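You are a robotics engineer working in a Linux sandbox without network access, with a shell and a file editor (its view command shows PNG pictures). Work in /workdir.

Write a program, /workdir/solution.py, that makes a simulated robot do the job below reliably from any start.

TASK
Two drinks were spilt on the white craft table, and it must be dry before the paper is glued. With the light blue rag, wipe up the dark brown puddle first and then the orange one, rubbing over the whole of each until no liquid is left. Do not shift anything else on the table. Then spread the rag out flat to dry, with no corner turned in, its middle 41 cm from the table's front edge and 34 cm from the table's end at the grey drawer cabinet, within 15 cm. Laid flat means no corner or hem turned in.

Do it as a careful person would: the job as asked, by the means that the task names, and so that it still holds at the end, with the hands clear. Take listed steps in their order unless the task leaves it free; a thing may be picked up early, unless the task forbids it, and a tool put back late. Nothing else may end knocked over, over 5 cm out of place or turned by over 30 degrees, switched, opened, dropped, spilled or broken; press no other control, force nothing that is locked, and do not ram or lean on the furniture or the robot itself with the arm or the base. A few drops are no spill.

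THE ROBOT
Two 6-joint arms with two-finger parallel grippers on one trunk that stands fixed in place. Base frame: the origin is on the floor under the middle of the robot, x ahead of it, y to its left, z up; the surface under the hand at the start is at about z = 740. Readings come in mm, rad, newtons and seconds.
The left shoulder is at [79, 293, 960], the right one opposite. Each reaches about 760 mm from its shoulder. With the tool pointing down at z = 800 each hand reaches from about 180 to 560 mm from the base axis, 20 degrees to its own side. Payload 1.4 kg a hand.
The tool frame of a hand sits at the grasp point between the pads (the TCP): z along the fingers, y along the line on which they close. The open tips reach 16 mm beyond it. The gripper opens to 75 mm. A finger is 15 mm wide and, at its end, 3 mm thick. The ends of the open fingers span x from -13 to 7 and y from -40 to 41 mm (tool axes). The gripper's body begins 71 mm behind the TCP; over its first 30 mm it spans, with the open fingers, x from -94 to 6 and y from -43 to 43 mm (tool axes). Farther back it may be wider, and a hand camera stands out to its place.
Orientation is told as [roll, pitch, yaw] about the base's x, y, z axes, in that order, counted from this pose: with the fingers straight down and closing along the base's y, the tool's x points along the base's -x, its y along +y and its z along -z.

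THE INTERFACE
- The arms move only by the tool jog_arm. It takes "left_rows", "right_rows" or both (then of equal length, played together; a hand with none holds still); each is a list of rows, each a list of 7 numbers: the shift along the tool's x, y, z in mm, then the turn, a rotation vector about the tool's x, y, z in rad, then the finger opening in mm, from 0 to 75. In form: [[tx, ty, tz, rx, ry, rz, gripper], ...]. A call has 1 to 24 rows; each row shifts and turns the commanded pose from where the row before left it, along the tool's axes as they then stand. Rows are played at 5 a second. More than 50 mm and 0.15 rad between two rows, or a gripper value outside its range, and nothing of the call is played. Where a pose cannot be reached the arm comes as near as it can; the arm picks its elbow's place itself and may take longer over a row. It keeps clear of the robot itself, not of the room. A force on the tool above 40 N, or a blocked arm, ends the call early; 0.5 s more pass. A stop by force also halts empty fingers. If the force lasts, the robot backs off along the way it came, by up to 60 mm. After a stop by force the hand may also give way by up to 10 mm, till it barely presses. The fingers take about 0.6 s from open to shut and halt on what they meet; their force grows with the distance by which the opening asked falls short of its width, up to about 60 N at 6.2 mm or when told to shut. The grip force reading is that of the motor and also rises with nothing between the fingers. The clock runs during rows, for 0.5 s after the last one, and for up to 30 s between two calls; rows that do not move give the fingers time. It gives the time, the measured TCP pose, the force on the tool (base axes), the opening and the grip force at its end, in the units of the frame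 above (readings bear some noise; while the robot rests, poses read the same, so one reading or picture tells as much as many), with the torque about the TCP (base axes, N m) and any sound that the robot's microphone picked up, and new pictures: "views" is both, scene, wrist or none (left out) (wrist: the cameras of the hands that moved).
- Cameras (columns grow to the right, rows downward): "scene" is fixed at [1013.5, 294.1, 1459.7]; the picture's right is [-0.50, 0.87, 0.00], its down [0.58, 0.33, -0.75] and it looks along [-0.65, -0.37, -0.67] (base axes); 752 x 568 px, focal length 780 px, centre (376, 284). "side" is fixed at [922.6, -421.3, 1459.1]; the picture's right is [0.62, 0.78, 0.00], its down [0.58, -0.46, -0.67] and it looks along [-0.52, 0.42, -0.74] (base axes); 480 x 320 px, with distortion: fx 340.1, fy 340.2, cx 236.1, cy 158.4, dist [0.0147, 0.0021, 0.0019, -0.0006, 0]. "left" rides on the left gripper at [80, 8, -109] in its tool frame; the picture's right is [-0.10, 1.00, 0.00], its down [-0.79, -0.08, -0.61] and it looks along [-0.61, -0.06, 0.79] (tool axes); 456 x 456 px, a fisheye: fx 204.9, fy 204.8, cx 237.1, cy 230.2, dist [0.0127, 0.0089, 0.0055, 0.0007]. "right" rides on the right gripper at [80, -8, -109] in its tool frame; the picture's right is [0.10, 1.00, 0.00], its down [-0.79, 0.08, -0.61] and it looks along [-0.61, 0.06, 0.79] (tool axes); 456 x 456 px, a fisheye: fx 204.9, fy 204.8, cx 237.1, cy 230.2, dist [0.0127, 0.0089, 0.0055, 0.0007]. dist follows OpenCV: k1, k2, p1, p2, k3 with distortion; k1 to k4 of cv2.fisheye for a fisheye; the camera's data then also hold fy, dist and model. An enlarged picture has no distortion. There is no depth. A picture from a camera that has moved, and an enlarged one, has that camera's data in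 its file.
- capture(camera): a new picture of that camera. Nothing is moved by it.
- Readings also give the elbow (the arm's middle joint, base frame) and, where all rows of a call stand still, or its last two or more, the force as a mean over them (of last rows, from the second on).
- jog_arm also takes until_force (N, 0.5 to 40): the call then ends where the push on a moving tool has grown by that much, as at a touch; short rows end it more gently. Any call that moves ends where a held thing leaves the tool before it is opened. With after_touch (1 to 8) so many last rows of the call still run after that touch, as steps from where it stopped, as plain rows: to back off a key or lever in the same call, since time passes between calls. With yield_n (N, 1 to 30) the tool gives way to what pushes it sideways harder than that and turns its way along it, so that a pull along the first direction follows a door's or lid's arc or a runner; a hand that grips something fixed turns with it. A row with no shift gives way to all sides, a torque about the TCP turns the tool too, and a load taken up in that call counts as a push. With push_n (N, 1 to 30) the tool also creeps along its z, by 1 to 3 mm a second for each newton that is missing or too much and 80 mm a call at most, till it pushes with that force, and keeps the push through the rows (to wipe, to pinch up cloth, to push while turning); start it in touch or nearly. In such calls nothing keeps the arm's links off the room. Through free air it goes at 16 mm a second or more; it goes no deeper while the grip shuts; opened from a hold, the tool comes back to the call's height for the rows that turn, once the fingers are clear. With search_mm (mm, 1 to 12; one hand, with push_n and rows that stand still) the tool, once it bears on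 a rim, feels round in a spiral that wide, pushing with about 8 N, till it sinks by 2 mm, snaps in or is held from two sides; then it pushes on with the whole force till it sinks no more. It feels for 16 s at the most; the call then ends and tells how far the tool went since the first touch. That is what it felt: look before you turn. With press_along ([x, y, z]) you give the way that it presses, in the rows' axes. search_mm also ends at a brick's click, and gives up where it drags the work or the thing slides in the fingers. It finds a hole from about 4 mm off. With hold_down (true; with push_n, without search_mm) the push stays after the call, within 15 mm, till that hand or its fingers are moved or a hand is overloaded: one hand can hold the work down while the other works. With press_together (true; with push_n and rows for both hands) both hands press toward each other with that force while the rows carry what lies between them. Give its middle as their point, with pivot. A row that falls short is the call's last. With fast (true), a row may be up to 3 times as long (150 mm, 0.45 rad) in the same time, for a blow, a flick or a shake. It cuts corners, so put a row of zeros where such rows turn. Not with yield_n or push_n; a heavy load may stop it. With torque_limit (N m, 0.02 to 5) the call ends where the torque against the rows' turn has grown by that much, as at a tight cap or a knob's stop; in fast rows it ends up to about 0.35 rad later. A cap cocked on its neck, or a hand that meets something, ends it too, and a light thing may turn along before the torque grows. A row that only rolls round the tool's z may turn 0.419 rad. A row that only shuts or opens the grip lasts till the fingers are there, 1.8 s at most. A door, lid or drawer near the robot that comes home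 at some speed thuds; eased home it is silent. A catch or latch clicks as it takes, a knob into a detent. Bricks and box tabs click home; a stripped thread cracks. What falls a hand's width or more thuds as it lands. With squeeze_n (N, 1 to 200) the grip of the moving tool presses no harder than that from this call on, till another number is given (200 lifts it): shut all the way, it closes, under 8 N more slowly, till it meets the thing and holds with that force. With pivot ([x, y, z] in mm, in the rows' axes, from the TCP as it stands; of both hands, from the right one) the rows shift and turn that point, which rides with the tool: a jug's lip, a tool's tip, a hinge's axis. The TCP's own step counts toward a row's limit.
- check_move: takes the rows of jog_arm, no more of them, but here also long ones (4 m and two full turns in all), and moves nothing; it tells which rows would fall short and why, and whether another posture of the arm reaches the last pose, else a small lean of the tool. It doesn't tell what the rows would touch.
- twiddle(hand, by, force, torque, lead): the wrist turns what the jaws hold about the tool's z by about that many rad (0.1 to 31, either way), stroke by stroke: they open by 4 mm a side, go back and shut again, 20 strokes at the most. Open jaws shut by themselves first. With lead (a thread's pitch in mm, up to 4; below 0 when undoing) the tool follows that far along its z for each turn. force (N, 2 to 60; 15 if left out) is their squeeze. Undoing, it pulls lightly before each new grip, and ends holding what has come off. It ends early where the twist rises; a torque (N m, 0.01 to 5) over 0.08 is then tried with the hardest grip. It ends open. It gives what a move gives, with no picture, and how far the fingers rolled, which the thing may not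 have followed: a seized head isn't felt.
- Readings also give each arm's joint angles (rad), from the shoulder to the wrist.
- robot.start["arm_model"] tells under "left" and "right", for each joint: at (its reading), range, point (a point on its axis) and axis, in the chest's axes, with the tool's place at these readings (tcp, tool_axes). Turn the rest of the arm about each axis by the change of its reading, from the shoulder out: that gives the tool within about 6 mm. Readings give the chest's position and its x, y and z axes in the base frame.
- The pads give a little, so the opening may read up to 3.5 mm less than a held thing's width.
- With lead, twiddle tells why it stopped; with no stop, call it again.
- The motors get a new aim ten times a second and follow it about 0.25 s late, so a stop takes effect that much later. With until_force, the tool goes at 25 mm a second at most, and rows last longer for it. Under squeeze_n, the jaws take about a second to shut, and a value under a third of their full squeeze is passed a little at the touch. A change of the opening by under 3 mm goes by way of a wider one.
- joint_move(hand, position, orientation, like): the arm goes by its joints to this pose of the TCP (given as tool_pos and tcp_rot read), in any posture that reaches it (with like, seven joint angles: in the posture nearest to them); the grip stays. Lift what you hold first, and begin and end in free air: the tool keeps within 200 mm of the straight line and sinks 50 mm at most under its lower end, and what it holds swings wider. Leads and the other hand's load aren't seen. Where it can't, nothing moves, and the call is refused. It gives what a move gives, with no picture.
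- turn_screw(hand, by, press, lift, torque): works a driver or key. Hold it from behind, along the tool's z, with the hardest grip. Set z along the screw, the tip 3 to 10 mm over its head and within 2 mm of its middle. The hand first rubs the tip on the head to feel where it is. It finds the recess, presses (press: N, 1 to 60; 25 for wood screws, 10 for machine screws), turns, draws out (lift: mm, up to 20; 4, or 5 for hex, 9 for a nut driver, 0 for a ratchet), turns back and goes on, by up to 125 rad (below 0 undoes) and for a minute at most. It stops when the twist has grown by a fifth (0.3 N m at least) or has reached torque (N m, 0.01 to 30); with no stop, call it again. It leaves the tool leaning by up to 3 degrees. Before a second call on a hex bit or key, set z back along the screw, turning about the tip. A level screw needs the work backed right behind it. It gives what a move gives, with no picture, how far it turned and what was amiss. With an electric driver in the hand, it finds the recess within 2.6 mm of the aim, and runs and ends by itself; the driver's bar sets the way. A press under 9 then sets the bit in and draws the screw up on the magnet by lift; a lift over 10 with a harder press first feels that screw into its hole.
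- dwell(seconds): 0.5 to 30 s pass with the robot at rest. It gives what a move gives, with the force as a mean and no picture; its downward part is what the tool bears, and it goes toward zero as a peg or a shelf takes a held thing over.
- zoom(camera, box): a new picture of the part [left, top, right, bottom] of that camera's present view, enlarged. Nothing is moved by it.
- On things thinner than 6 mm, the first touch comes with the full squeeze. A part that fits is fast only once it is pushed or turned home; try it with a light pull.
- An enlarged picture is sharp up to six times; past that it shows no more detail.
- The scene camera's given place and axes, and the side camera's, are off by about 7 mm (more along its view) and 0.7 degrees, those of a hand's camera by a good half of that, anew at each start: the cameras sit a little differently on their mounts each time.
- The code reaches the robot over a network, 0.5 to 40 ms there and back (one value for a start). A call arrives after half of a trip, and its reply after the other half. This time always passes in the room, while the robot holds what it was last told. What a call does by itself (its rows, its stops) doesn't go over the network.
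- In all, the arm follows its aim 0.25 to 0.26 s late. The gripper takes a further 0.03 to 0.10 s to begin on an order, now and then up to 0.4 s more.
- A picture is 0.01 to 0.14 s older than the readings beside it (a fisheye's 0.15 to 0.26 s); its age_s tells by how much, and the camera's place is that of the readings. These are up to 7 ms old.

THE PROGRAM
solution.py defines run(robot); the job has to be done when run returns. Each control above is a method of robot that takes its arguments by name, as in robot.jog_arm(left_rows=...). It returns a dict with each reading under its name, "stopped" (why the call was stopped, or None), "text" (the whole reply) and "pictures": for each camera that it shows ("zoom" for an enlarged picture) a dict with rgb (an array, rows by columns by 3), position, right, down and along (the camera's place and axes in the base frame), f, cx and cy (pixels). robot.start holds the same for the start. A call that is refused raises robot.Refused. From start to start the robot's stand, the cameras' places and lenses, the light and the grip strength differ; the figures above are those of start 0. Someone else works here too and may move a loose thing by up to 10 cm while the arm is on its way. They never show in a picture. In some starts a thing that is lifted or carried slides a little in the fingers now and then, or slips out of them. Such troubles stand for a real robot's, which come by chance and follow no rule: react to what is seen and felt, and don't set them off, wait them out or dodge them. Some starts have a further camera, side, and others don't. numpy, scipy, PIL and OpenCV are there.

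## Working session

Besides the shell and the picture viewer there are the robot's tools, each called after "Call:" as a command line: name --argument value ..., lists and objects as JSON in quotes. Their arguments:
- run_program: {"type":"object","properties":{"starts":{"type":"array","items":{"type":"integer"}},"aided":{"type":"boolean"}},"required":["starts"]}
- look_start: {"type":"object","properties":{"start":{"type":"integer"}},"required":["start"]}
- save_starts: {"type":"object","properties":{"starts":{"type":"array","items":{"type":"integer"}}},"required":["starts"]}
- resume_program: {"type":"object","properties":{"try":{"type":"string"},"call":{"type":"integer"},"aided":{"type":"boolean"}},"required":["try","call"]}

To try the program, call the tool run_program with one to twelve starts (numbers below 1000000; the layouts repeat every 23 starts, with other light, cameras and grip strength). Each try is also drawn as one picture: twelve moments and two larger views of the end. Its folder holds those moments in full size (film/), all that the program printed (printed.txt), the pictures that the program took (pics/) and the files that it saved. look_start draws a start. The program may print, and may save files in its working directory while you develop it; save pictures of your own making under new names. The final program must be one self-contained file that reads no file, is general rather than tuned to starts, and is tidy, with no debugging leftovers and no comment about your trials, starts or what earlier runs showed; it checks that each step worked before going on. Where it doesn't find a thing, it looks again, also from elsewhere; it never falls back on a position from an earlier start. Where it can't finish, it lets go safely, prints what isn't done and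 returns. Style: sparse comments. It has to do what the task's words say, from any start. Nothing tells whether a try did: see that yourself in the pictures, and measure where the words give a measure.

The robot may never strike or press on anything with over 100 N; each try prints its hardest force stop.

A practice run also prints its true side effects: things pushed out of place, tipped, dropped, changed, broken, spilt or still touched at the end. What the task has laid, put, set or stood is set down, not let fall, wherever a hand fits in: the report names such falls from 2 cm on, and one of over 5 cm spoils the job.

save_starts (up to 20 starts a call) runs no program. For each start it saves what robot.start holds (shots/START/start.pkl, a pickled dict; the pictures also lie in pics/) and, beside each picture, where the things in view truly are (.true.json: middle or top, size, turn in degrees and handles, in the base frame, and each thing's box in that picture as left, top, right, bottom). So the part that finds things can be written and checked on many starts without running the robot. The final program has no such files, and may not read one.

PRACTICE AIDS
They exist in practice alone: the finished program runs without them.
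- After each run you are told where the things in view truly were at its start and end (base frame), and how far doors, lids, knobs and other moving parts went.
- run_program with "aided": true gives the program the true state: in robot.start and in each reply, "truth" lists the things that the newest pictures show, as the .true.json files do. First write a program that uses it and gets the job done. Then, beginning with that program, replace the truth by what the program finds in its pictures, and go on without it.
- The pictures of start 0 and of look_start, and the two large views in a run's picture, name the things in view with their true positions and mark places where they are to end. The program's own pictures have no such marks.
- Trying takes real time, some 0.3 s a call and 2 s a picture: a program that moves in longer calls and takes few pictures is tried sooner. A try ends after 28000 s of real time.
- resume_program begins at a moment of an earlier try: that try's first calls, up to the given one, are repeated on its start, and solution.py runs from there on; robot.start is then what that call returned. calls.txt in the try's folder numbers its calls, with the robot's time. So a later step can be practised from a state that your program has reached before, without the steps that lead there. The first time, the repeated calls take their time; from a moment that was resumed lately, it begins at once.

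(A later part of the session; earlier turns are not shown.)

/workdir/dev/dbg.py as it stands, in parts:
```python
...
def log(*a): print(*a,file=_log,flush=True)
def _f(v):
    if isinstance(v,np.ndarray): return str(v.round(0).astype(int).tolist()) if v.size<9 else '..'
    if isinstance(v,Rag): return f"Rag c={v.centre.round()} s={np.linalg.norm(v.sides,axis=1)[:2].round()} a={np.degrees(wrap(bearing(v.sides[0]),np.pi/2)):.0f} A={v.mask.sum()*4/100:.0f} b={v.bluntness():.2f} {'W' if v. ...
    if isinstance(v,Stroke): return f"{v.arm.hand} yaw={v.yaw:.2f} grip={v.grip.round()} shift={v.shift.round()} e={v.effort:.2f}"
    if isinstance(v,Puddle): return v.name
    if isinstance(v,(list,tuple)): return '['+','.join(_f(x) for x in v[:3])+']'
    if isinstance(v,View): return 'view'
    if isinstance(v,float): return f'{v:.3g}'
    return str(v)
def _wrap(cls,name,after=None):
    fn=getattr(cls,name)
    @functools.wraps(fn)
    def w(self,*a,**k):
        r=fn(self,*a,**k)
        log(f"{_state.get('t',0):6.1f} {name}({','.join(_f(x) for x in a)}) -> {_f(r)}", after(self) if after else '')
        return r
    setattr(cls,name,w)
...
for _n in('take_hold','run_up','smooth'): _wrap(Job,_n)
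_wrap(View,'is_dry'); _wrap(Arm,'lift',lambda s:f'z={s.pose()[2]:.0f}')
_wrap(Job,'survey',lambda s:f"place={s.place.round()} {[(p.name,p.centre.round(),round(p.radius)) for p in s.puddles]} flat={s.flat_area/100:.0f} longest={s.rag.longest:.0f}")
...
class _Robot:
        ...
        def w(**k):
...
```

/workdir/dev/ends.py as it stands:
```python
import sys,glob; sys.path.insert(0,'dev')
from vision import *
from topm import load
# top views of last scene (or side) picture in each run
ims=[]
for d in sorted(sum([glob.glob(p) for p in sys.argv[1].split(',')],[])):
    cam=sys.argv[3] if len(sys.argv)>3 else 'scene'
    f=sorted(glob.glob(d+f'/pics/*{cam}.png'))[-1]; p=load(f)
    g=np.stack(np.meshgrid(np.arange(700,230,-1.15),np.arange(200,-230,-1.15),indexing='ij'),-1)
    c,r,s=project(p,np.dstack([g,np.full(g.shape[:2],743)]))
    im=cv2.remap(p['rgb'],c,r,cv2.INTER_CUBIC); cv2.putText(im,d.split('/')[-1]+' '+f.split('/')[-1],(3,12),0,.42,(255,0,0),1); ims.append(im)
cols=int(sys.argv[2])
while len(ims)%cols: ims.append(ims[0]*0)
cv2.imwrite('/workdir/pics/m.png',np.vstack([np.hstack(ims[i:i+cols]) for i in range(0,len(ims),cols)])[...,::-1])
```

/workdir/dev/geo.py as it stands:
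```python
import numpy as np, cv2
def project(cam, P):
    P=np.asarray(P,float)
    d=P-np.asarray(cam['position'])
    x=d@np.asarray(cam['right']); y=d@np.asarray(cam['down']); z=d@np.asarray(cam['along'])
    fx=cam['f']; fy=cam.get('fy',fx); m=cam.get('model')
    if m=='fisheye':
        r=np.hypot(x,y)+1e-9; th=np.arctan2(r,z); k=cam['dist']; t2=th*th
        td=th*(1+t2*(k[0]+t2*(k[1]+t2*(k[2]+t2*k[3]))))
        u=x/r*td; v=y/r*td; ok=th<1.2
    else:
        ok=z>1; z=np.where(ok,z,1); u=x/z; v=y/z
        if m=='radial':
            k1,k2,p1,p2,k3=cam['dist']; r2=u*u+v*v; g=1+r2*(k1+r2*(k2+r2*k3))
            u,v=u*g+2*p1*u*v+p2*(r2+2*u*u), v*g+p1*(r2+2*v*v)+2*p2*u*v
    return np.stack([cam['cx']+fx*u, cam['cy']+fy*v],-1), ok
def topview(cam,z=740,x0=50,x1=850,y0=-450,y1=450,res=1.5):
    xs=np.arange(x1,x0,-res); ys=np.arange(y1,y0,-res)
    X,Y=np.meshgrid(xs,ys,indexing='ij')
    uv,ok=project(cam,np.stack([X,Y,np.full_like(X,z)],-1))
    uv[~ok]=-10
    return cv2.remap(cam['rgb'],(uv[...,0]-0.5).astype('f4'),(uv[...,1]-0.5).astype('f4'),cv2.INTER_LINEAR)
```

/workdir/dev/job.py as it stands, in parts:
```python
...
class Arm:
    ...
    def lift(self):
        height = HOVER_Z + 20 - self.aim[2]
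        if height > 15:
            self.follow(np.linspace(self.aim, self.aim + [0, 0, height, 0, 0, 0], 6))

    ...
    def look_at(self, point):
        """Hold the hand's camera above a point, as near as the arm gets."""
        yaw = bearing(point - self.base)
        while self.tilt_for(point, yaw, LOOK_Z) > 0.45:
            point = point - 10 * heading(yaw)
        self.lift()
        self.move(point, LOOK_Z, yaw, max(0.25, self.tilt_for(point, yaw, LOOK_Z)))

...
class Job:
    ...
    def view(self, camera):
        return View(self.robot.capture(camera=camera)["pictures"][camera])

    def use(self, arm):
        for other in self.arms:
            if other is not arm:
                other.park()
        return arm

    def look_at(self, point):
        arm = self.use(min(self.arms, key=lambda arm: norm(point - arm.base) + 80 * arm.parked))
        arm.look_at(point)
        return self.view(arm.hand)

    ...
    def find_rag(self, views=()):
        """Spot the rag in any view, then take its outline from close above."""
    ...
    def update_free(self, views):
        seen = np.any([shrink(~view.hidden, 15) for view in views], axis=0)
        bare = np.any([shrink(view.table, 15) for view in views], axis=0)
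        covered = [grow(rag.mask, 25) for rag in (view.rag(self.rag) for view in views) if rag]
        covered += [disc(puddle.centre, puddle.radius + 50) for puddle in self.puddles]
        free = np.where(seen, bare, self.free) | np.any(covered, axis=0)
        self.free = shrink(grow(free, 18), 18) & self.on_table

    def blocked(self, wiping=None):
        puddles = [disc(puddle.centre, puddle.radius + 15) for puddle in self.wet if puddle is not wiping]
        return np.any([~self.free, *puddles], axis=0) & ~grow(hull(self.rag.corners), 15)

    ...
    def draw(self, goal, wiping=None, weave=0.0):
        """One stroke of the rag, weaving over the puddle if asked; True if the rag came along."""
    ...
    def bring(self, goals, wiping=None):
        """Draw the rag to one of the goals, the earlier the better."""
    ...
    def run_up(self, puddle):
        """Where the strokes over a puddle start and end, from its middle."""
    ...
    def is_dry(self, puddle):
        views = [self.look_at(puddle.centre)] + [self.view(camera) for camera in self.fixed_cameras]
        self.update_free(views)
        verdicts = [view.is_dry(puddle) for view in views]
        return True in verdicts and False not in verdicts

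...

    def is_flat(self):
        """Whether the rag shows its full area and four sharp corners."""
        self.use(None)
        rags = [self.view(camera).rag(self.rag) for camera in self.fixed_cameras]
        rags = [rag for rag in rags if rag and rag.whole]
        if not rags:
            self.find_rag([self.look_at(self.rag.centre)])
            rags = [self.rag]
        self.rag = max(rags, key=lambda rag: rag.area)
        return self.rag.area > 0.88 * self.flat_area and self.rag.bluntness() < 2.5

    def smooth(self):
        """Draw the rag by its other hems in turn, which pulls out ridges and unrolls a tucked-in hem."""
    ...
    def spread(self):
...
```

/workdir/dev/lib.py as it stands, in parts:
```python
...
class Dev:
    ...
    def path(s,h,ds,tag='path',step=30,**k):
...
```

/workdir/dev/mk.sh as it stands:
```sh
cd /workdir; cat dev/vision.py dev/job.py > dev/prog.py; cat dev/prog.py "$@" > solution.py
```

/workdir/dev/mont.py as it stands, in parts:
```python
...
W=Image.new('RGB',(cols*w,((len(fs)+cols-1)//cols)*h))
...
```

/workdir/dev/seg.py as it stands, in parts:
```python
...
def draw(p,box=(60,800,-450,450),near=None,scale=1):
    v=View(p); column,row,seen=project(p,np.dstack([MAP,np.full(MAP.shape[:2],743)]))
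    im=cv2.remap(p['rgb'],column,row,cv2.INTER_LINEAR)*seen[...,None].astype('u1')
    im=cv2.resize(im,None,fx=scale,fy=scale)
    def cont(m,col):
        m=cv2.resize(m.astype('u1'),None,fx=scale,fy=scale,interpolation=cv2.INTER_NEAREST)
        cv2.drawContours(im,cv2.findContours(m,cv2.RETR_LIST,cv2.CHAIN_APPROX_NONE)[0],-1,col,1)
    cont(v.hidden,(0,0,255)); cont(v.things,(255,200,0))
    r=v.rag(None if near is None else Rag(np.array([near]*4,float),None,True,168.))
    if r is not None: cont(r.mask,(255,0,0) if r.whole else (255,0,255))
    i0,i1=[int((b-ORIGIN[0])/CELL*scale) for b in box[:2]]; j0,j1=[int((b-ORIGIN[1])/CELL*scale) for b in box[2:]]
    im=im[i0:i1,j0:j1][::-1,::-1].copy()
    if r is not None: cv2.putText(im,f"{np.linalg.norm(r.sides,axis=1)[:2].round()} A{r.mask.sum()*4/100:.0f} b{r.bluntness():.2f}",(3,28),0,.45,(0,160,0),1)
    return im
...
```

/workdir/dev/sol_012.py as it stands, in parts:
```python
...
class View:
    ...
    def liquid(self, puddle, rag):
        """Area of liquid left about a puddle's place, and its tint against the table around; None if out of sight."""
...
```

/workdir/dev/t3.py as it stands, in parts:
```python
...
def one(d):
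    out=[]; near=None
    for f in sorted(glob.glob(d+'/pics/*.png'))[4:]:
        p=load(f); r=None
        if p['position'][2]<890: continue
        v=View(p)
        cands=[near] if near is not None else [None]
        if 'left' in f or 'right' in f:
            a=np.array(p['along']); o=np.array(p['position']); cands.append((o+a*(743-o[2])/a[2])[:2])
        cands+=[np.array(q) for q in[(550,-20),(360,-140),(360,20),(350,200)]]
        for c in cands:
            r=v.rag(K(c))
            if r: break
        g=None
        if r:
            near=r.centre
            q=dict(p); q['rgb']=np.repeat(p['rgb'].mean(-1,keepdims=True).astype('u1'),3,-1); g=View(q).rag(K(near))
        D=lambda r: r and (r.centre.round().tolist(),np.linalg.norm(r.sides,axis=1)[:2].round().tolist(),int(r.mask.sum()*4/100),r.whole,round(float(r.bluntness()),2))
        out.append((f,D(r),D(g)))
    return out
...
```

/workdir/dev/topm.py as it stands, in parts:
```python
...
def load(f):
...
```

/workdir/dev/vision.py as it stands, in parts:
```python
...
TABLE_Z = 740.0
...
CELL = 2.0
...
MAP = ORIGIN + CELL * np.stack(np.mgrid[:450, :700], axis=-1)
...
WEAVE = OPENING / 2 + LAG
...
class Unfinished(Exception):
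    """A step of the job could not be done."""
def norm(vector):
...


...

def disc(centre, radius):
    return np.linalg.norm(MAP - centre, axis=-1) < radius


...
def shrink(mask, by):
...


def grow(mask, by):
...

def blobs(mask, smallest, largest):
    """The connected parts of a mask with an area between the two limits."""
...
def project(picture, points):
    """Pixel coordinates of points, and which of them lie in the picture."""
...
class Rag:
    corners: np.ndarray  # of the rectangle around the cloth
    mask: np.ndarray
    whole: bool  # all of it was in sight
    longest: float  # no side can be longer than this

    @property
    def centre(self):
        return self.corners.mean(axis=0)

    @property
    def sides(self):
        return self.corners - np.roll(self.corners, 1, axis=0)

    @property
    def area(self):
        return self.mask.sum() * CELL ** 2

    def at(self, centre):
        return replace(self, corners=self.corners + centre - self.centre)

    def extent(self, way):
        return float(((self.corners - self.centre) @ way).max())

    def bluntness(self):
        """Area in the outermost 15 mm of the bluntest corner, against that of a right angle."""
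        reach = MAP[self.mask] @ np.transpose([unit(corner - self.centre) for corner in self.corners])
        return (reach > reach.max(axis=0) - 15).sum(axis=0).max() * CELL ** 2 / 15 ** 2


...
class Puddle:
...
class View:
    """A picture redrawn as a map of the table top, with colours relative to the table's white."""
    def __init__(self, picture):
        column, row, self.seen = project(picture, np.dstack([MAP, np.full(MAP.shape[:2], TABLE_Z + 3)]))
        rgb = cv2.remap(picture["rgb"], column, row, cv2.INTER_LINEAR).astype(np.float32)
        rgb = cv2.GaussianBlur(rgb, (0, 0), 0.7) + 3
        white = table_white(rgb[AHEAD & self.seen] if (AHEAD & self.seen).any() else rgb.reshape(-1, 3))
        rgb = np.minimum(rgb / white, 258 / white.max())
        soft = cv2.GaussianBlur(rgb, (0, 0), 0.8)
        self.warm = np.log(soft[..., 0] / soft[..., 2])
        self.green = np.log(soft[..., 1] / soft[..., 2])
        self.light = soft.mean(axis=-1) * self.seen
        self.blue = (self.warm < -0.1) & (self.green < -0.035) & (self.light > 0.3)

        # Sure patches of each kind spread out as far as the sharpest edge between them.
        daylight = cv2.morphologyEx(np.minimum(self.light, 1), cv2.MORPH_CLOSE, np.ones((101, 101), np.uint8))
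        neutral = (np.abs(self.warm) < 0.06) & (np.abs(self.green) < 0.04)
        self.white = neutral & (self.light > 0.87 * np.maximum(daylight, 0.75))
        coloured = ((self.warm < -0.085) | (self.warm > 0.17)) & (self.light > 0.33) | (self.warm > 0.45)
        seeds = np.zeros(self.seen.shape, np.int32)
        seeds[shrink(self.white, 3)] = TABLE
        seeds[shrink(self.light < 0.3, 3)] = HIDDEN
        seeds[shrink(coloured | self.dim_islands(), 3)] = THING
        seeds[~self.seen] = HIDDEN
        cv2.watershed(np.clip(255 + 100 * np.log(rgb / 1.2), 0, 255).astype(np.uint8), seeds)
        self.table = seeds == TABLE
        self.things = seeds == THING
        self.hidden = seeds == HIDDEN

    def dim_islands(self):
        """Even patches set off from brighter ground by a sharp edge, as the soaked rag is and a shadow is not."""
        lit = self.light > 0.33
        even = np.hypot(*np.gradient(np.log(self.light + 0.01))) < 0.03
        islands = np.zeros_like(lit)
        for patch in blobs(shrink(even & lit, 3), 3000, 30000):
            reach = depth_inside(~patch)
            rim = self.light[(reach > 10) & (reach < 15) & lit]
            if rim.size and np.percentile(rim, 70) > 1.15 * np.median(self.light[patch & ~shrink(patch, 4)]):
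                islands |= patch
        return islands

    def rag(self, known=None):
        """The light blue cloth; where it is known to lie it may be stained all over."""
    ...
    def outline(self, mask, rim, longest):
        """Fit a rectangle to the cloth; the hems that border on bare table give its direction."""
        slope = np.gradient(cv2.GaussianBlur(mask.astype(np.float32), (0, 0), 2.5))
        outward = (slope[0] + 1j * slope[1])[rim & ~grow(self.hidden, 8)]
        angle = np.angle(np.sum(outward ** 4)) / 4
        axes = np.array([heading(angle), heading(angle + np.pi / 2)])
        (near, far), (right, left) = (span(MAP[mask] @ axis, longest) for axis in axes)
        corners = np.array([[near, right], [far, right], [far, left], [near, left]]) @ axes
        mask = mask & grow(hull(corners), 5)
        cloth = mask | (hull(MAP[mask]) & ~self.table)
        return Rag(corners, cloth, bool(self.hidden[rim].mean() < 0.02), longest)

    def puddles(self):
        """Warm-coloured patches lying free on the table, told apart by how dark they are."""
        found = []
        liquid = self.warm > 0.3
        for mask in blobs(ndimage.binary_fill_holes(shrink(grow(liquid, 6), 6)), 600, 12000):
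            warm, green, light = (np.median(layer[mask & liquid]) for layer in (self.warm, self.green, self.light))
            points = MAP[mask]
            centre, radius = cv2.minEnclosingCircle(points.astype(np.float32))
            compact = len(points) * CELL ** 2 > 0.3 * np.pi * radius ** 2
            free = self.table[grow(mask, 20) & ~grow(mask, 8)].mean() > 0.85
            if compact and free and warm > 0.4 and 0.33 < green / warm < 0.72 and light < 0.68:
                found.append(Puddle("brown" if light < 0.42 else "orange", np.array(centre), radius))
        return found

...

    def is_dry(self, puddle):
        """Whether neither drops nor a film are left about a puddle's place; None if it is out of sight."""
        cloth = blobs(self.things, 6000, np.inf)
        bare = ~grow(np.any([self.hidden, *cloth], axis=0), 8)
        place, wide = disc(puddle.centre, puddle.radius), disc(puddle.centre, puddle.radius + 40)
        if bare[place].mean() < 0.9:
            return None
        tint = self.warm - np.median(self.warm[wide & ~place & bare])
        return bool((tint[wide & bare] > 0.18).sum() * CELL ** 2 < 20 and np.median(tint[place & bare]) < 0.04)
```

View /workdir/pics/m.png

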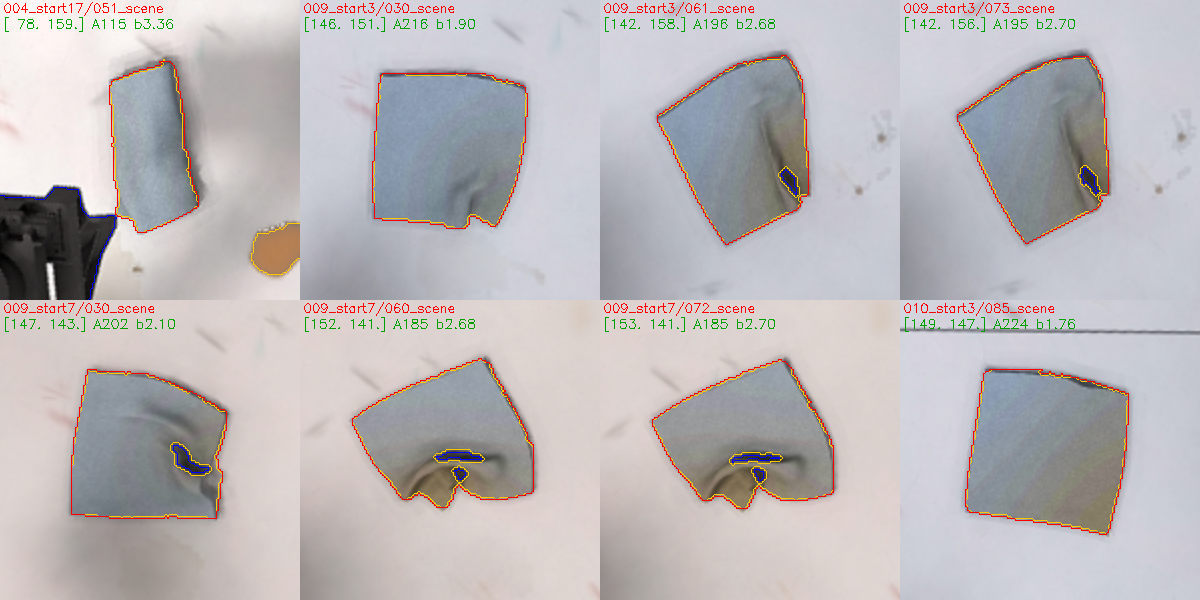

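```bash
cd /workdir && cat > /tmp/a.py <<'E'
import sys,glob; sys.path.insert(0,'dev')
from vision import *
from topm import load
K=lambda c: Rag(np.array([c]*4,float),None,1,168)
fs=['runs/'+f+'.png' for f in ['009_start3/pics/030_scene','009_start3/pics/031_side','009_start3/pics/061_scene','009_start3/pics/062_side','009_start7/pics/030_scene','009_start7/pics/060_scene']]
for d in sorted(glob.glob('runs/012*')): fs+=[sorted(glob.glob(d+'/pics/*scene.png'))[-1],sorted(glob.glob(d+'/pics/*side.png'))[-1]]
for f in fs:
    v=View(load(f)); r=v.rag() or v.rag(K([540,0]))
    g=np.hypot(*np.gradient(np.log(v.light+0.01))); m=shrink(r.mask,10)
    s=int(f.split('start')[1].split('/')[0]); T={0:(585,-30),1:(535,20),2:(535,-30)}[0 if s in(0,3) else 1 if s in (1,7) else 2]
    o=[]
    for d,rad in [((-214,60),39),((-181,-119),33)]:
        c=np.array(T)+d; bare=~grow(np.any([v.hidden,*blobs(v.things,6000,np.inf)],axis=0),8); w=disc(c,rad+40)&bare
        if w.any(): t=v.warm[w]-np.median(v.warm[w]); o.append((round(float(t.max()),2),int((t>.1).sum()*4),int((t>.18).sum()*4)))
    print(f[5:].replace('/pics',''),'ridge',[(int((g[m]>t).sum()*4)) for t in(.02,.03,.05)],'tint',o)
E
python /tmp/a.py
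```

```text
009_start3/030_scene.png ridge [1156, 672, 160] tint [(0.02, 0, 0), (0.67, 2696, 2432)]
009_start3/031_side.png ridge [1300, 848, 264] tint [(0.02, 0, 0), (0.65, 2768, 2352)]
009_start3/061_scene.png ridge [2848, 1892, 1080] tint [(0.02, 0, 0), (0.12, 24, 0)]
009_start3/062_side.png ridge [3012, 2108, 1192] tint [(0.02, 0, 0), (0.06, 0, 0)]
009_start7/030_scene.png ridge [3984, 2748, 1772] tint [(0.03, 0, 0), (0.72, 2668, 2400)]
009_start7/060_scene.png ridge [4348, 3312, 2152] tint [(0.02, 0, 0), (0.04, 0, 0)]
012_start0/211_scene.png ridge [20, 0, 0] tint [(0.02, 0, 0), (0.04, 0, 0)]
012_start0/212_side.png ridge [0, 0, 0] tint [(0.02, 0, 0), (0.03, 0, 0)]
012_start1/174_scene.png ridge [132, 92, 72] tint [(0.02, 0, 0), (0.03, 0, 0)]
012_start1/175_side.png ridge [36, 16, 0] tint [(0.02, 0, 0), (0.04, 0, 0)]
012_start2/154_scene.png ridge [4, 0, 0] tint [(0.02, 0, 0), (0.04, 0, 0)]
012_start2/155_side.png ridge [372, 244, 16] tint [(0.02, 0, 0), (0.03, 0, 0)]
012_start3/154_scene.png ridge [0, 0, 0] tint [(0.01, 0, 0), (0.03, 0, 0)]
012_start3/155_side.png ridge [4, 0, 0] tint [(0.02, 0, 0), (0.03, 0, 0)]
012_start5/152_scene.png ridge [8, 8, 0] tint [(0.02, 0, 0), (0.04, 0, 0)]
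012_start5/153_side.png ridge [76, 24, 0] tint [(0.02, 0, 0), (0.03, 0, 0)]
012_start7/171_scene.png ridge [8, 0, 0] tint [(0.02, 0, 0), (0.04, 0, 0)]
012_start7/172_side.png ridge [28, 0, 0] tint [(0.01, 0, 0), (0.01, 0, 0)]
```

```bash
cd /workdir && cat > /tmp/a.py <<'E'
import sys,glob; sys.path.insert(0,'dev')
from vision import *
from topm import load
fs=[(f,1) for f in ['runs/009_start3/pics/064_right.png','runs/009_start3/pics/056_right.png','runs/009_start7/pics/063_right.png']]
for d in sorted(glob.glob('runs/012*')):
    al=sorted(glob.glob(d+'/pics/*.png')); k=0
    for i,f in enumerate(al[4:],4):
        if 'scene' in f and k<2: fs+=[(al[i-1],k),(f,k),(al[i+1],k)]; k+=1
ims=[]
for f,k in fs:
    p=load(f); v=View(p)
    s=int(f.split('start')[1].split('/')[0]); T={0:(585,-30),1:(535,20),2:(535,-30)}[0 if s in(0,3) else 1 if s in (1,7) else 2]
    d,rad=[((-214,60),39),((-181,-119),33)][k]
    c=np.array(T)+d; bare=~grow(np.any([v.hidden,*blobs(v.things,6000,np.inf)],axis=0),8); w=disc(c,rad+40)&bare
    if w.any(): t=v.warm[w]-np.median(v.warm[w]); print(f[5:].replace('/pics',''),k,round(float(t.max()),2),int((t>.08).sum()*4),round(float(bare[disc(c,rad)].mean()),2),end=' | ' if 'side' not in f else '\n')
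E
python /tmp/a.py
```

```text
009_start3/064_right.png 1 0.08 4 1.0 | 009_start3/056_right.png 1 0.02 0 0.0 | 009_start7/063_right.png 1 0.04 0 1.0 | 012_start0/071_left.png 0 0.01 0 1.0 | 012_start0/072_scene.png 0 0.01 0 1.0 | 012_start0/073_side.png 0 0.01 0 1.0
012_start0/140_right.png 1 0.04 0 1.0 | 012_start0/141_scene.png 1 0.04 0 1.0 | 012_start0/142_side.png 1 0.03 0 1.0
012_start1/070_left.png 0 0.02 0 1.0 | 012_start1/071_scene.png 0 0.01 0 1.0 | 012_start1/072_side.png 0 0.01 0 1.0
012_start1/154_right.png 1 0.06 0 1.0 | 012_start1/155_scene.png 1 0.03 0 1.0 | 012_start1/156_side.png 1 0.03 0 1.0
012_start2/068_left.png 0 0.0 0 1.0 | 012_start2/069_scene.png 0 0.02 0 1.0 | 012_start2/070_side.png 0 0.01 0 1.0
012_start2/137_right.png 1 0.04 0 1.0 | 012_start2/138_scene.png 1 0.04 0 1.0 | 012_start2/139_side.png 1 0.14 96 0.47
012_start3/069_left.png 0 0.01 0 1.0 | 012_start3/070_scene.png 0 0.02 0 1.0 | 012_start3/071_side.png 0 0.01 0 1.0
012_start3/137_right.png 1 0.04 0 1.0 | 012_start3/138_scene.png 1 0.04 0 1.0 | 012_start3/139_side.png 1 0.03 0 1.0
012_start5/068_left.png 0 0.02 0 1.0 | 012_start5/069_scene.png 0 0.02 0 1.0 | 012_start5/070_side.png 0 0.02 0 1.0
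012_start5/137_right.png 1 0.04 0 1.0 | 012_start5/138_scene.png 1 0.04 0 1.0 | 012_start5/139_side.png 1 0.03 0 1.0
012_start7/068_left.png 0 0.01 0 1.0 | 012_start7/069_scene.png 0 0.02 0 1.0 | 012_start7/070_side.png 0 0.02 0 1.0
012_start7/152_right.png 1 0.04 0 1.0 | 012_start7/153_scene.png 1 0.03 0 1.0 | 012_start7/154_side.png 1 0.01 0 0.01
```

```bash
cd /workdir && python - <<'E'
p='dev/vision.py'; s=open(p).read()
s=s.replace('''    whole: bool  # all of it was in sight
''','''    whole: bool  # all of it was in sight
    creased: float  # area shaded by ridges
''')
s=s.replace('''        self.blue = (self.warm''','''        self.even = np.hypot(*np.gradient(np.log(self.light + 0.01))) < 0.03
        self.blue = (self.warm''')
s=s.replace('''        even = np.hypot(*np.gradient(np.log(self.light + 0.01))) < 0.03
        islands''','''        islands''').replace("blobs(shrink(even & lit, 3)","blobs(shrink(self.even & lit, 3)")
s=s.replace('''        return Rag(corners, cloth, bool(self.hidden[rim].mean() < 0.02), longest)''','''        creased = area_of(shrink(cloth, 10) & ~self.even)
        return Rag(corners, cloth, bool(self.hidden[rim].mean() < 0.02), creased, longest)''')
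s=s.replace('''def disc(centre''','''def area_of(mask):
    return float(mask.sum()) * CELL ** 2


def disc(centre''')
s=s.replace("return self.mask.sum() * CELL ** 2","return area_of(self.mask)")
s=s.replace("bool((tint[wide & bare] > 0.18).sum() * CELL ** 2 < 20 and","bool(area_of(tint[wide & bare] > 0.15) < 12 and")
s=s.replace('''            points = MAP[mask]
            centre, radius = cv2.minEnclosingCircle(points.astype(np.float32))
            compact = len(points) * CELL ** 2 > 0.3''','''            centre, radius = cv2.minEnclosingCircle(MAP[mask].astype(np.float32))
            compact = area_of(mask) > 0.3''')
open(p,'w').write(s)
p='dev/job.py'; s=open(p).read()
s=s.replace('''    def use(self, arm):''','''    def enlarged(self, camera, point):
        picture = self.robot.start["pictures"][camera]
        column, row, seen = project(picture, np.append(point, TABLE_Z))
        half = 130 * picture["f"] / norm(picture["position"] - np.append(point, TABLE_Z))
        height, width = picture["rgb"].shape[:2]
        box = np.clip([column - half, row - half, column + half, row + half], 0, [width, height] * 2)
        return View(self.robot.zoom(camera=camera, box=box.astype(int).tolist())["pictures"]["zoom"])

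    def use(self, arm):''').replace("column, row, seen = project(picture, np.append","column, row, _ = project(picture, np.append")
s=s.replace('''        views = [self.look_at(puddle.centre)] + [self.view(camera) for camera in self.fixed_cameras]
        self.update_free(views)
        verdicts = [view.is_dry(puddle) for view in views]
''','''        views = [self.look_at(puddle.centre)] + [self.view(camera) for camera in self.fixed_cameras]
        self.update_free(views)
        verdicts = [view.is_dry(puddle) for view in views + [self.enlarged("scene", puddle.centre)]]
''')
s=s.replace('''        """Whether the rag shows its full area and four sharp corners."""''','''        """Whether the rag shows its full area, four sharp corners and no ridge."""''')
s=s.replace("and self.rag.bluntness() < 2.5","and self.rag.bluntness() < 2.5 and self.rag.creased < 300")
open(p,'w').write(s)
p='dev/dbg.py'; s=open(p).read()
s=s.replace("b={v.bluntness():.2f}","b={v.bluntness():.2f} cr={v.creased:.0f}")
open(p,'w').write(s)
E
sed -i 's/None,True,168\./None,True,0,168./' dev/t3.py dev/seg.py
python - <<'E'
import pickle
s=pickle.load(open('/workdir/shots/3/start.pkl','rb'))
import numpy as np
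def L(x):
    if isinstance(x,dict): return {k:L(v) for k,v in x.items()}
    return np.asarray(x).tolist()
open('/workdir/dev/res.py','w').write('''

_MODEL=%r
def run(robot):
    robot=_Robot(robot); st=dict(robot.start); st['arm_model']=_MODEL
    r=robot.dwell(seconds=0.5); st.update({k:v for k,v in r.items() if k!='pictures'})
    st['pictures']={c:robot.capture(camera=c)['pictures'][c] for c in('scene','side','left','right')}
    robot.start=st; job=Job(robot)
    tr=[t for t in robot.capture(camera='scene')['truth']]
    T=np.array([t for t in tr if 'table' in t['name']][0]['top'][:2]); c=np.array([t for t in tr if 'rag' in t['name']][0]['centre'][:2])
    for a in job.arms: a.lift()
    job.use(None)
    job.place=T; job.flat_area=23600; job.rag=Rag(np.array([c]*4),None,True,0,168.)
    job.on_table=(MAP[...,0]>T[0]-410)&(MAP[...,1]<T[1]+340)
    views=[job.view(c) for c in('scene','side','left','right')]
    job.is_dry(Puddle('orange',T+[-181,-119],33))
    job.find_rag(views); job.update_free(views)
    try: job.spread(); print('spread ok')
    except Unfinished as e: print('not done',e)
    job.use(None); job.view('scene')
''' % L(s['arm_model']))
E
cat runs/009_start3/calls.txt | tail -3; cat runs/009_start7/calls.txt | tail -3;  tail -3 runs/004_start17/calls.txt; python -c "
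import json,glob
print([ (t['name'],list(t.keys())) for t in json.load(open(glob.glob('/workdir/shots/3/pics/*scene.true.json')[0]))][:3])" 2>&1 | tail -3; sh dev/mk.sh dev/dbg.py dev/res.py
```

```text
58 87.0 s capture
59 93.6 s dwell
60 93.7 s capture
58 83.7 s capture
59 90.2 s dwell
60 90.2 s capture
49 37.1 s capture
50 37.1 s zoom
51 37.2 s capture
    print([ (t['name'],list(t.keys())) for t in json.load(open(glob.glob('/workdir/shots/3/pics/*scene.true.json')[0]))][:3])
             ~^^^^^^^^
TypeError: string indices must be integers, not 'str'
```

```bash
cd /workdir && cat shots/3/pics/*scene.true.json | tr -d '\n ' | cut -c1-700
```

```text
{"time_s":0.0,"things":[{"name":"bluerag","centre":[539.0,216.0,743.0],"corners":[[615.0,147.0,746.0],[604.0,294.0,743.0],[457.0,286.0,743.0],[469.0,139.0,743.0]],"top_z":746.0,"box":[464,352,587,452]},{"name":"leftofthetable","top":[585.0,-30.0,740.0],"size":[310.0,320.0],"yaw":-90.0}]}
```

Call:
resume_program --try "009_start3" --call 60 --aided true

```text
start 3: the program ran to its end; ended at 177 s after 79 calls; force stops 0; side effects: none; picture: runs/013_start3/film.png
truly, at the start (base frame, mm): blue rag middle [539.0, 216.0, 743.0]; left of the table top [585.0, -30.0, 740.0], turned -90.0 degrees
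truly, at the end (base frame, mm): blue rag middle [548.0, -32.0, 743.0]; left of the table top [585.0, -30.0, 740.0], turned -90.0 degrees; decoupage glue lid middle [533.0, -552.0, 832.0], turned -110.0 degrees; decoupage glue jar middle [533.0, -552.0, 788.0], turned -110.0 degrees
truly, parts that move: brayer roller turns from 0 (shut) to 360 (open) degrees: -0.3 at the start, -0.3 to -0.3 on the way, -0.3 at the end
spread ok
```

Call:
resume_program --try "009_start7" --call 60 --aided true

```text
start 7: the program ran to its end; ended at 110 s after 33 calls; force stops 0; side effects: none; picture: runs/014_start7/film.png
truly, at the start (base frame, mm): blue rag middle [489.0, 266.0, 743.0]; left of the table top [535.0, 20.0, 740.0], turned -90.0 degrees
truly, at the end (base frame, mm): blue rag middle [507.0, 9.0, 743.0]; left of the table top [535.0, 20.0, 740.0], turned -90.0 degrees; decoupage glue lid middle [483.0, -502.0, 832.0], turned -110.0 degrees; decoupage glue jar middle [483.0, -502.0, 788.0], turned -110.0 degrees; long gingham paper middle [639.0, -381.0, 745.0]; pine shelf block middle [662.0, 275.0, 749.0], turned -94.0 degrees
spread ok
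```

```bash
cd /workdir && for d in 013_start3 014_start7; do echo == $d; grep -v "slide\|lift" runs/$d/log.txt | cut -c1-150; done; python dev/mont.py 'runs/013_start3/pics/*zoom.png,runs/014_start7/pics/*zoom.png' 2 300; cp pics/m.png pics/m2.png; python dev/ends.py 'runs/013*,runs/014*' 2; python -c "
from PIL import Image
a=Image.open('pics/m.png');b=Image.open('pics/m2.png');W=Image.new('RGB',(a.width+b.width,max(a.height,b.height)));W.paste(a,(0,0));W.paste(b,(a.width,0));W.save('pics/m.png')"
```

```text
== 013_start3
          true [490.0, 41.0, 745.0] top 758.0 sides [ 89. 145. 147. 142.] z [745. 743. 743. 743.]
  99.8 is_dry(orange) -> False 
  99.8 is_dry(orange) -> True 
  99.8 is_dry(orange) -> True 
  99.8 is_dry(orange) -> True 
 103.2 find_rag([view,view,view]) -> None Rag c=[487.  51.] s=[142. 148.] a=40 A=193 b=3.29 cr=3196 W
          true [491.0, 41.0, 744.0] top 758.0 sides [ 89. 145. 147. 142.] z [745. 743. 743. 743.]
 114.6 take_hold(left yaw=-0.89 grip=[514.   6.] shift=[ 37. -39.] e=0.90,None) -> True 
          true [530.0, 1.0, 744.0] top 757.0 sides [100. 146. 146. 146.] z [745. 743. 743. 743.]
 117.6 draw([525, 0],None) -> True Rag c=[533.  -3.] s=[145. 141.] a=39 A=192 b=1.83 cr=2864 W
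 122.2 is_flat() -> False Rag c=[527.   1.] s=[147. 143.] a=42 A=197 b=2.38 cr=2404 W
 130.5 take_hold(right yaw=0.74 grip=[487. -24.] shift=[-138. -133.] e=0.22,None) -> True 
          true [395.0, -121.0, 743.0] top 752.0 sides [132. 148. 147. 145.] z [745. 743. 743. 743.]
 135.2 draw([385, -125]) -> True Rag c=[ 388. -114.] s=[151. 141.] a=-39 A=208 b=1.60 cr=3072 
          true [395.0, -121.0, 743.0] top 747.0 sides [132. 147. 146. 145.] z [745. 743. 743. 743.]
 144.2 take_hold(right yaw=-0.76 grip=[ 436. -152.] shift=[ 66. -86.] e=0.01,None) -> True 
          true [459.0, -200.0, 743.0] top 747.0 sides [140. 146. 143. 146.] z [745. 743. 743. 743.]
 147.8 draw([467, -203]) -> True Rag c=[ 465. -197.] s=[152. 150.] a=39 A=224 b=1.83 cr=0 W
          true [459.0, -200.0, 743.0] top 747.0 sides [140. 146. 143. 146.] z [745. 744. 743. 743.]
 154.7 take_hold(right yaw=-0.88 grip=[ 423. -153.] shift=[-97. 114.] e=0.00,None) -> True 
          true [367.0, -82.0, 743.0] top 749.0 sides [139. 147. 144. 147.] z [745. 743. 743. 743.]
 159.0 draw([366, -85]) -> True Rag c=[369. -80.] s=[155. 144.] a=39 A=217 b=1.48 cr=4360 
 159.0 smooth() -> None 
          true [367.0, -82.0, 743.0] top 749.0 sides [138. 147. 144. 147.] z [746. 743. 743. 743.]
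 167.7 take_hold(right yaw=0.70 grip=[415. -55.] shift=[180.  36.] e=0.66,None) -> True 
          true [548.0, -32.0, 743.0] top 746.0 sides [143. 146. 146. 145.] z [745. 743. 743. 743.]
 172.1 draw([545, -40],None) -> True Rag c=[549. -19.] s=[157. 162.] a=30 A=254 b=1.80 cr=1464 
 176.7 is_flat() -> True Rag c=[545. -32.] s=[151. 150.] a=34 A=223 b=1.85 cr=4 W
== 014_start7
          true [479.0, -6.0, 743.0] top 746.0 sides [147. 147. 147. 136.] z [743. 743. 743. 744.]
  89.5 is_dry(orange) -> False 
  89.5 is_dry(orange) -> False 
  89.5 is_dry(orange) -> None 
  89.5 is_dry(orange) -> False 
  92.8 find_rag([view,view,view]) -> None Rag c=[488.  -8.] s=[150. 153.] a=-35 A=230 b=1.94 cr=0 W
          true [479.0, -6.0, 743.0] top 745.0 sides [147. 147. 148. 136.] z [743. 743. 743. 744.]
 101.8 take_hold(left yaw=-0.75 grip=[504. -35.] shift=[27. 29.] e=1.39,None) -> True 
          true [507.0, 9.0, 743.0] top 744.0 sides [147. 143. 145. 141.] z [744. 743. 743. 744.]
 104.6 draw([515, 0],None) -> True Rag c=[520. -14.] s=[154. 157.] a=-31 A=246 b=1.67 cr=1292 
 108.9 is_flat() -> True Rag c=[515.  14.] s=[150. 144.] a=-33 A=221 b=1.69 cr=0 W
```

View /workdir/pics/m.png

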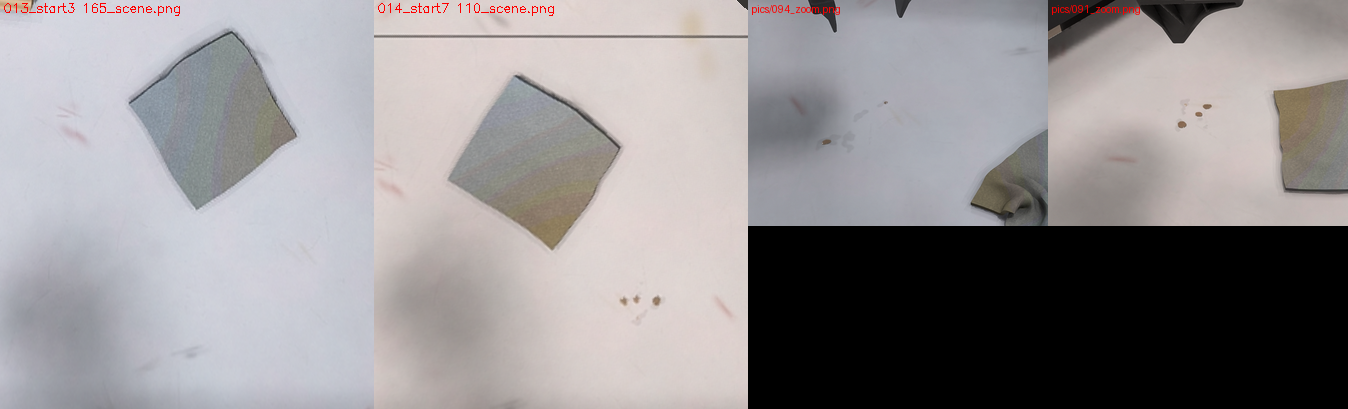

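```bash
cd /workdir && python - <<'E'
p='dev/vision.py'; s=open(p).read()
old=s[s.index("    def is_dry(self"):]
new='''    def liquid(self, puddle, zone):
        """Mask of the drops in a zone and of any film at a puddle's place; None if that is out of sight."""
        cloth = blobs(self.things, 6000, np.inf)
        bare = zone & ~grow(np.any([self.hidden, *cloth], axis=0), 8)
        place = disc(puddle.centre, puddle.radius)
        if bare[place].mean() < 0.9:
            return None
        warm, green = (layer - np.median(layer[bare & ~place]) for layer in (self.warm, self.green))
        film = np.median(warm[place & bare]) > 0.04
        return (bare & (warm > 0.15) & (green > 0.3 * warm)) | (place & film)
'''
s=s.replace(old,new)
open(p,'w').write(s)
p='dev/job.py'; s=open(p).read()
old=s[s.index("    def is_dry("):s.index("    def is_flat(")]
new='''    def leftover(self, puddle):
        """A point where liquid may be left on or around a puddle's place; None if all is seen to be dry."""
        views = [self.look_at(puddle.centre)] + [self.view(camera) for camera in self.fixed_cameras]
        self.update_free(views)
        zone = disc(puddle.centre, puddle.radius + 90) & ~grow(self.blocked(puddle), 20)
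        zone |= disc(puddle.centre, puddle.radius + 20)
        masks = [view.liquid(puddle, zone) for view in views + [self.enlarged("scene", puddle.centre)]]
        masks = [mask for mask in masks if mask is not None]
        if not masks:
            return puddle.centre
        points = MAP[max(masks, key=area_of)]
        if len(points) < 3:
            return None
        return min(points, key=lambda point: norm(point - points.mean(axis=0)))

    def rub(self, puddle, weaves):
        """Strokes over a puddle, each from beside it and back."""
        start, end = self.run_up(puddle)
        for weave in weaves:
            for _ in range(4):
                self.bring([puddle.centre + start], puddle if weave else None)
                if self.draw(puddle.centre + end, puddle, weave):
                    break
                start, end = self.run_up(puddle)
            else:
                raise Unfinished("the rag does not follow the fingers")
        self.bring([puddle.centre + start], puddle)

    def wipe(self, puddle):
        """Take up the liquid in a straight stroke, then rub over the whole place until none is left."""
        self.rub(puddle, (0.0, WEAVE))
        for _ in range(4):
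            left = self.leftover(puddle)
            if left is None:
                self.wet.remove(puddle)
                return
            puddle.centre = left
            self.rub(puddle, (WEAVE,))
        raise Unfinished(f"some of the {puddle.name} puddle is left")

'''
s=s.replace(old,new)
open(p,'w').write(s)
p='dev/dbg.py'; s=open(p).read()
s=s.replace("_wrap(View,'is_dry');","_wrap(View,'liquid'); _wrap(Job,'leftover');").replace("    if isinstance(v,np.ndarray): return","    if isinstance(v,np.ndarray) and v.dtype==bool: return f'mask{v.sum()*4}'\n    if isinstance(v,np.ndarray): return")
open(p,'w').write(s)
E
grep "lift" runs/013_start3/log.txt | cut -c1-60 | head -30 | tr '\n' ';'
```

```text
  94.7 lift() -> None z=1006;  94.7 lift() -> None z=910;  94.7 lift() -> None z=1006;  96.2 lift() -> None z=910;  97.5 lift() -> None z=996;  99.8 lift() -> None z=892; 103.2 lift() -> None z=894; 117.6 lift() -> None z=783; 119.4 lift() -> None z=813; 135.2 lift() -> None z=793; 147.8 lift() -> None z=792; 159.0 lift() -> None z=791; 172.1 lift() -> None z=782; 173.9 lift() -> None z=828;
```

```bash
cd /workdir && sh dev/mk.sh dev/dbg.py && cat dev/t2.py
```

```text
import sys; sys.path.insert(0,'dev')
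from prog import *
import pickle, glob, json, time
np.set_printoptions(precision=1,suppress=True,linewidth=170)
class R: pass
rows=[]; t0=time.time()
for f in sorted(glob.glob('shots/*/start.pkl')):
    d=pickle.load(open(f,'rb')); t=json.load(open(f.replace('start.pkl','pics/000_left.true.json')))
    T=np.array([th['top'] for th in t['things'] if 'table' in th['name']][0][:2]); s=f.split('/')[1]
    allv={c:View(p) for c,p in d['pictures'].items()}
    for cams in (('scene','side','left','right'),('scene','left','right')):
        r=R(); r.start=d; j=Job(r); views=[allv[c] for c in cams]
        a=j.find_puddles(views); b=a and j.find_place(views)
        if not b: print(s,cams,'puddles',a,'place',b); continue
        rags=[x for x in (v.rag() for v in views) if x and sample(j.on_table,x.centre)]
        j.rag=rags[0]; j.wet=list(j.puddles); j.update_free(views)
        e=j.rag.centre-T-[-47,246]
        j.rag=j.rag.at(T+[-47,246])
        try:
            st,en=j.run_up(j.puddles[0]); stop,last=j.route([st],None)
            j.rag=j.rag.at(st); j.wet.pop(0); st2,en2=j.run_up(j.puddles[1]); stop2,last2=j.route([st2],None)
            j.rag=j.rag.at(st2); j.wet=[]
            offsets = MAP[::5, ::5].reshape(-1, 2) - MAP[225, 350]
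            goals = j.place + np.array(sorted((offset for offset in offsets if norm(offset) < 100), key=norm))
            g,last3=j.route(goals,None)
            if not(last and last2 and last3): print(s,len(cams),'via',last,last2,last3)
        except Unfinished as x: print(s,cams,x); continue
        rows.append([*(j.place-T),*(j.puddles[0].centre-T-(-214,60)),*(j.puddles[1].centre-T-(-181,-119)),*e,*(st-T),*(en-T),*(st2-T),*(en2-T),*(g-T)])
print(time.time()-t0,len(rows)); print('place | brown | orange | rag | start end | start end | goal'); print(np.percentile(rows,[0,5,50,95,100],axis=0).round().astype(int))
```

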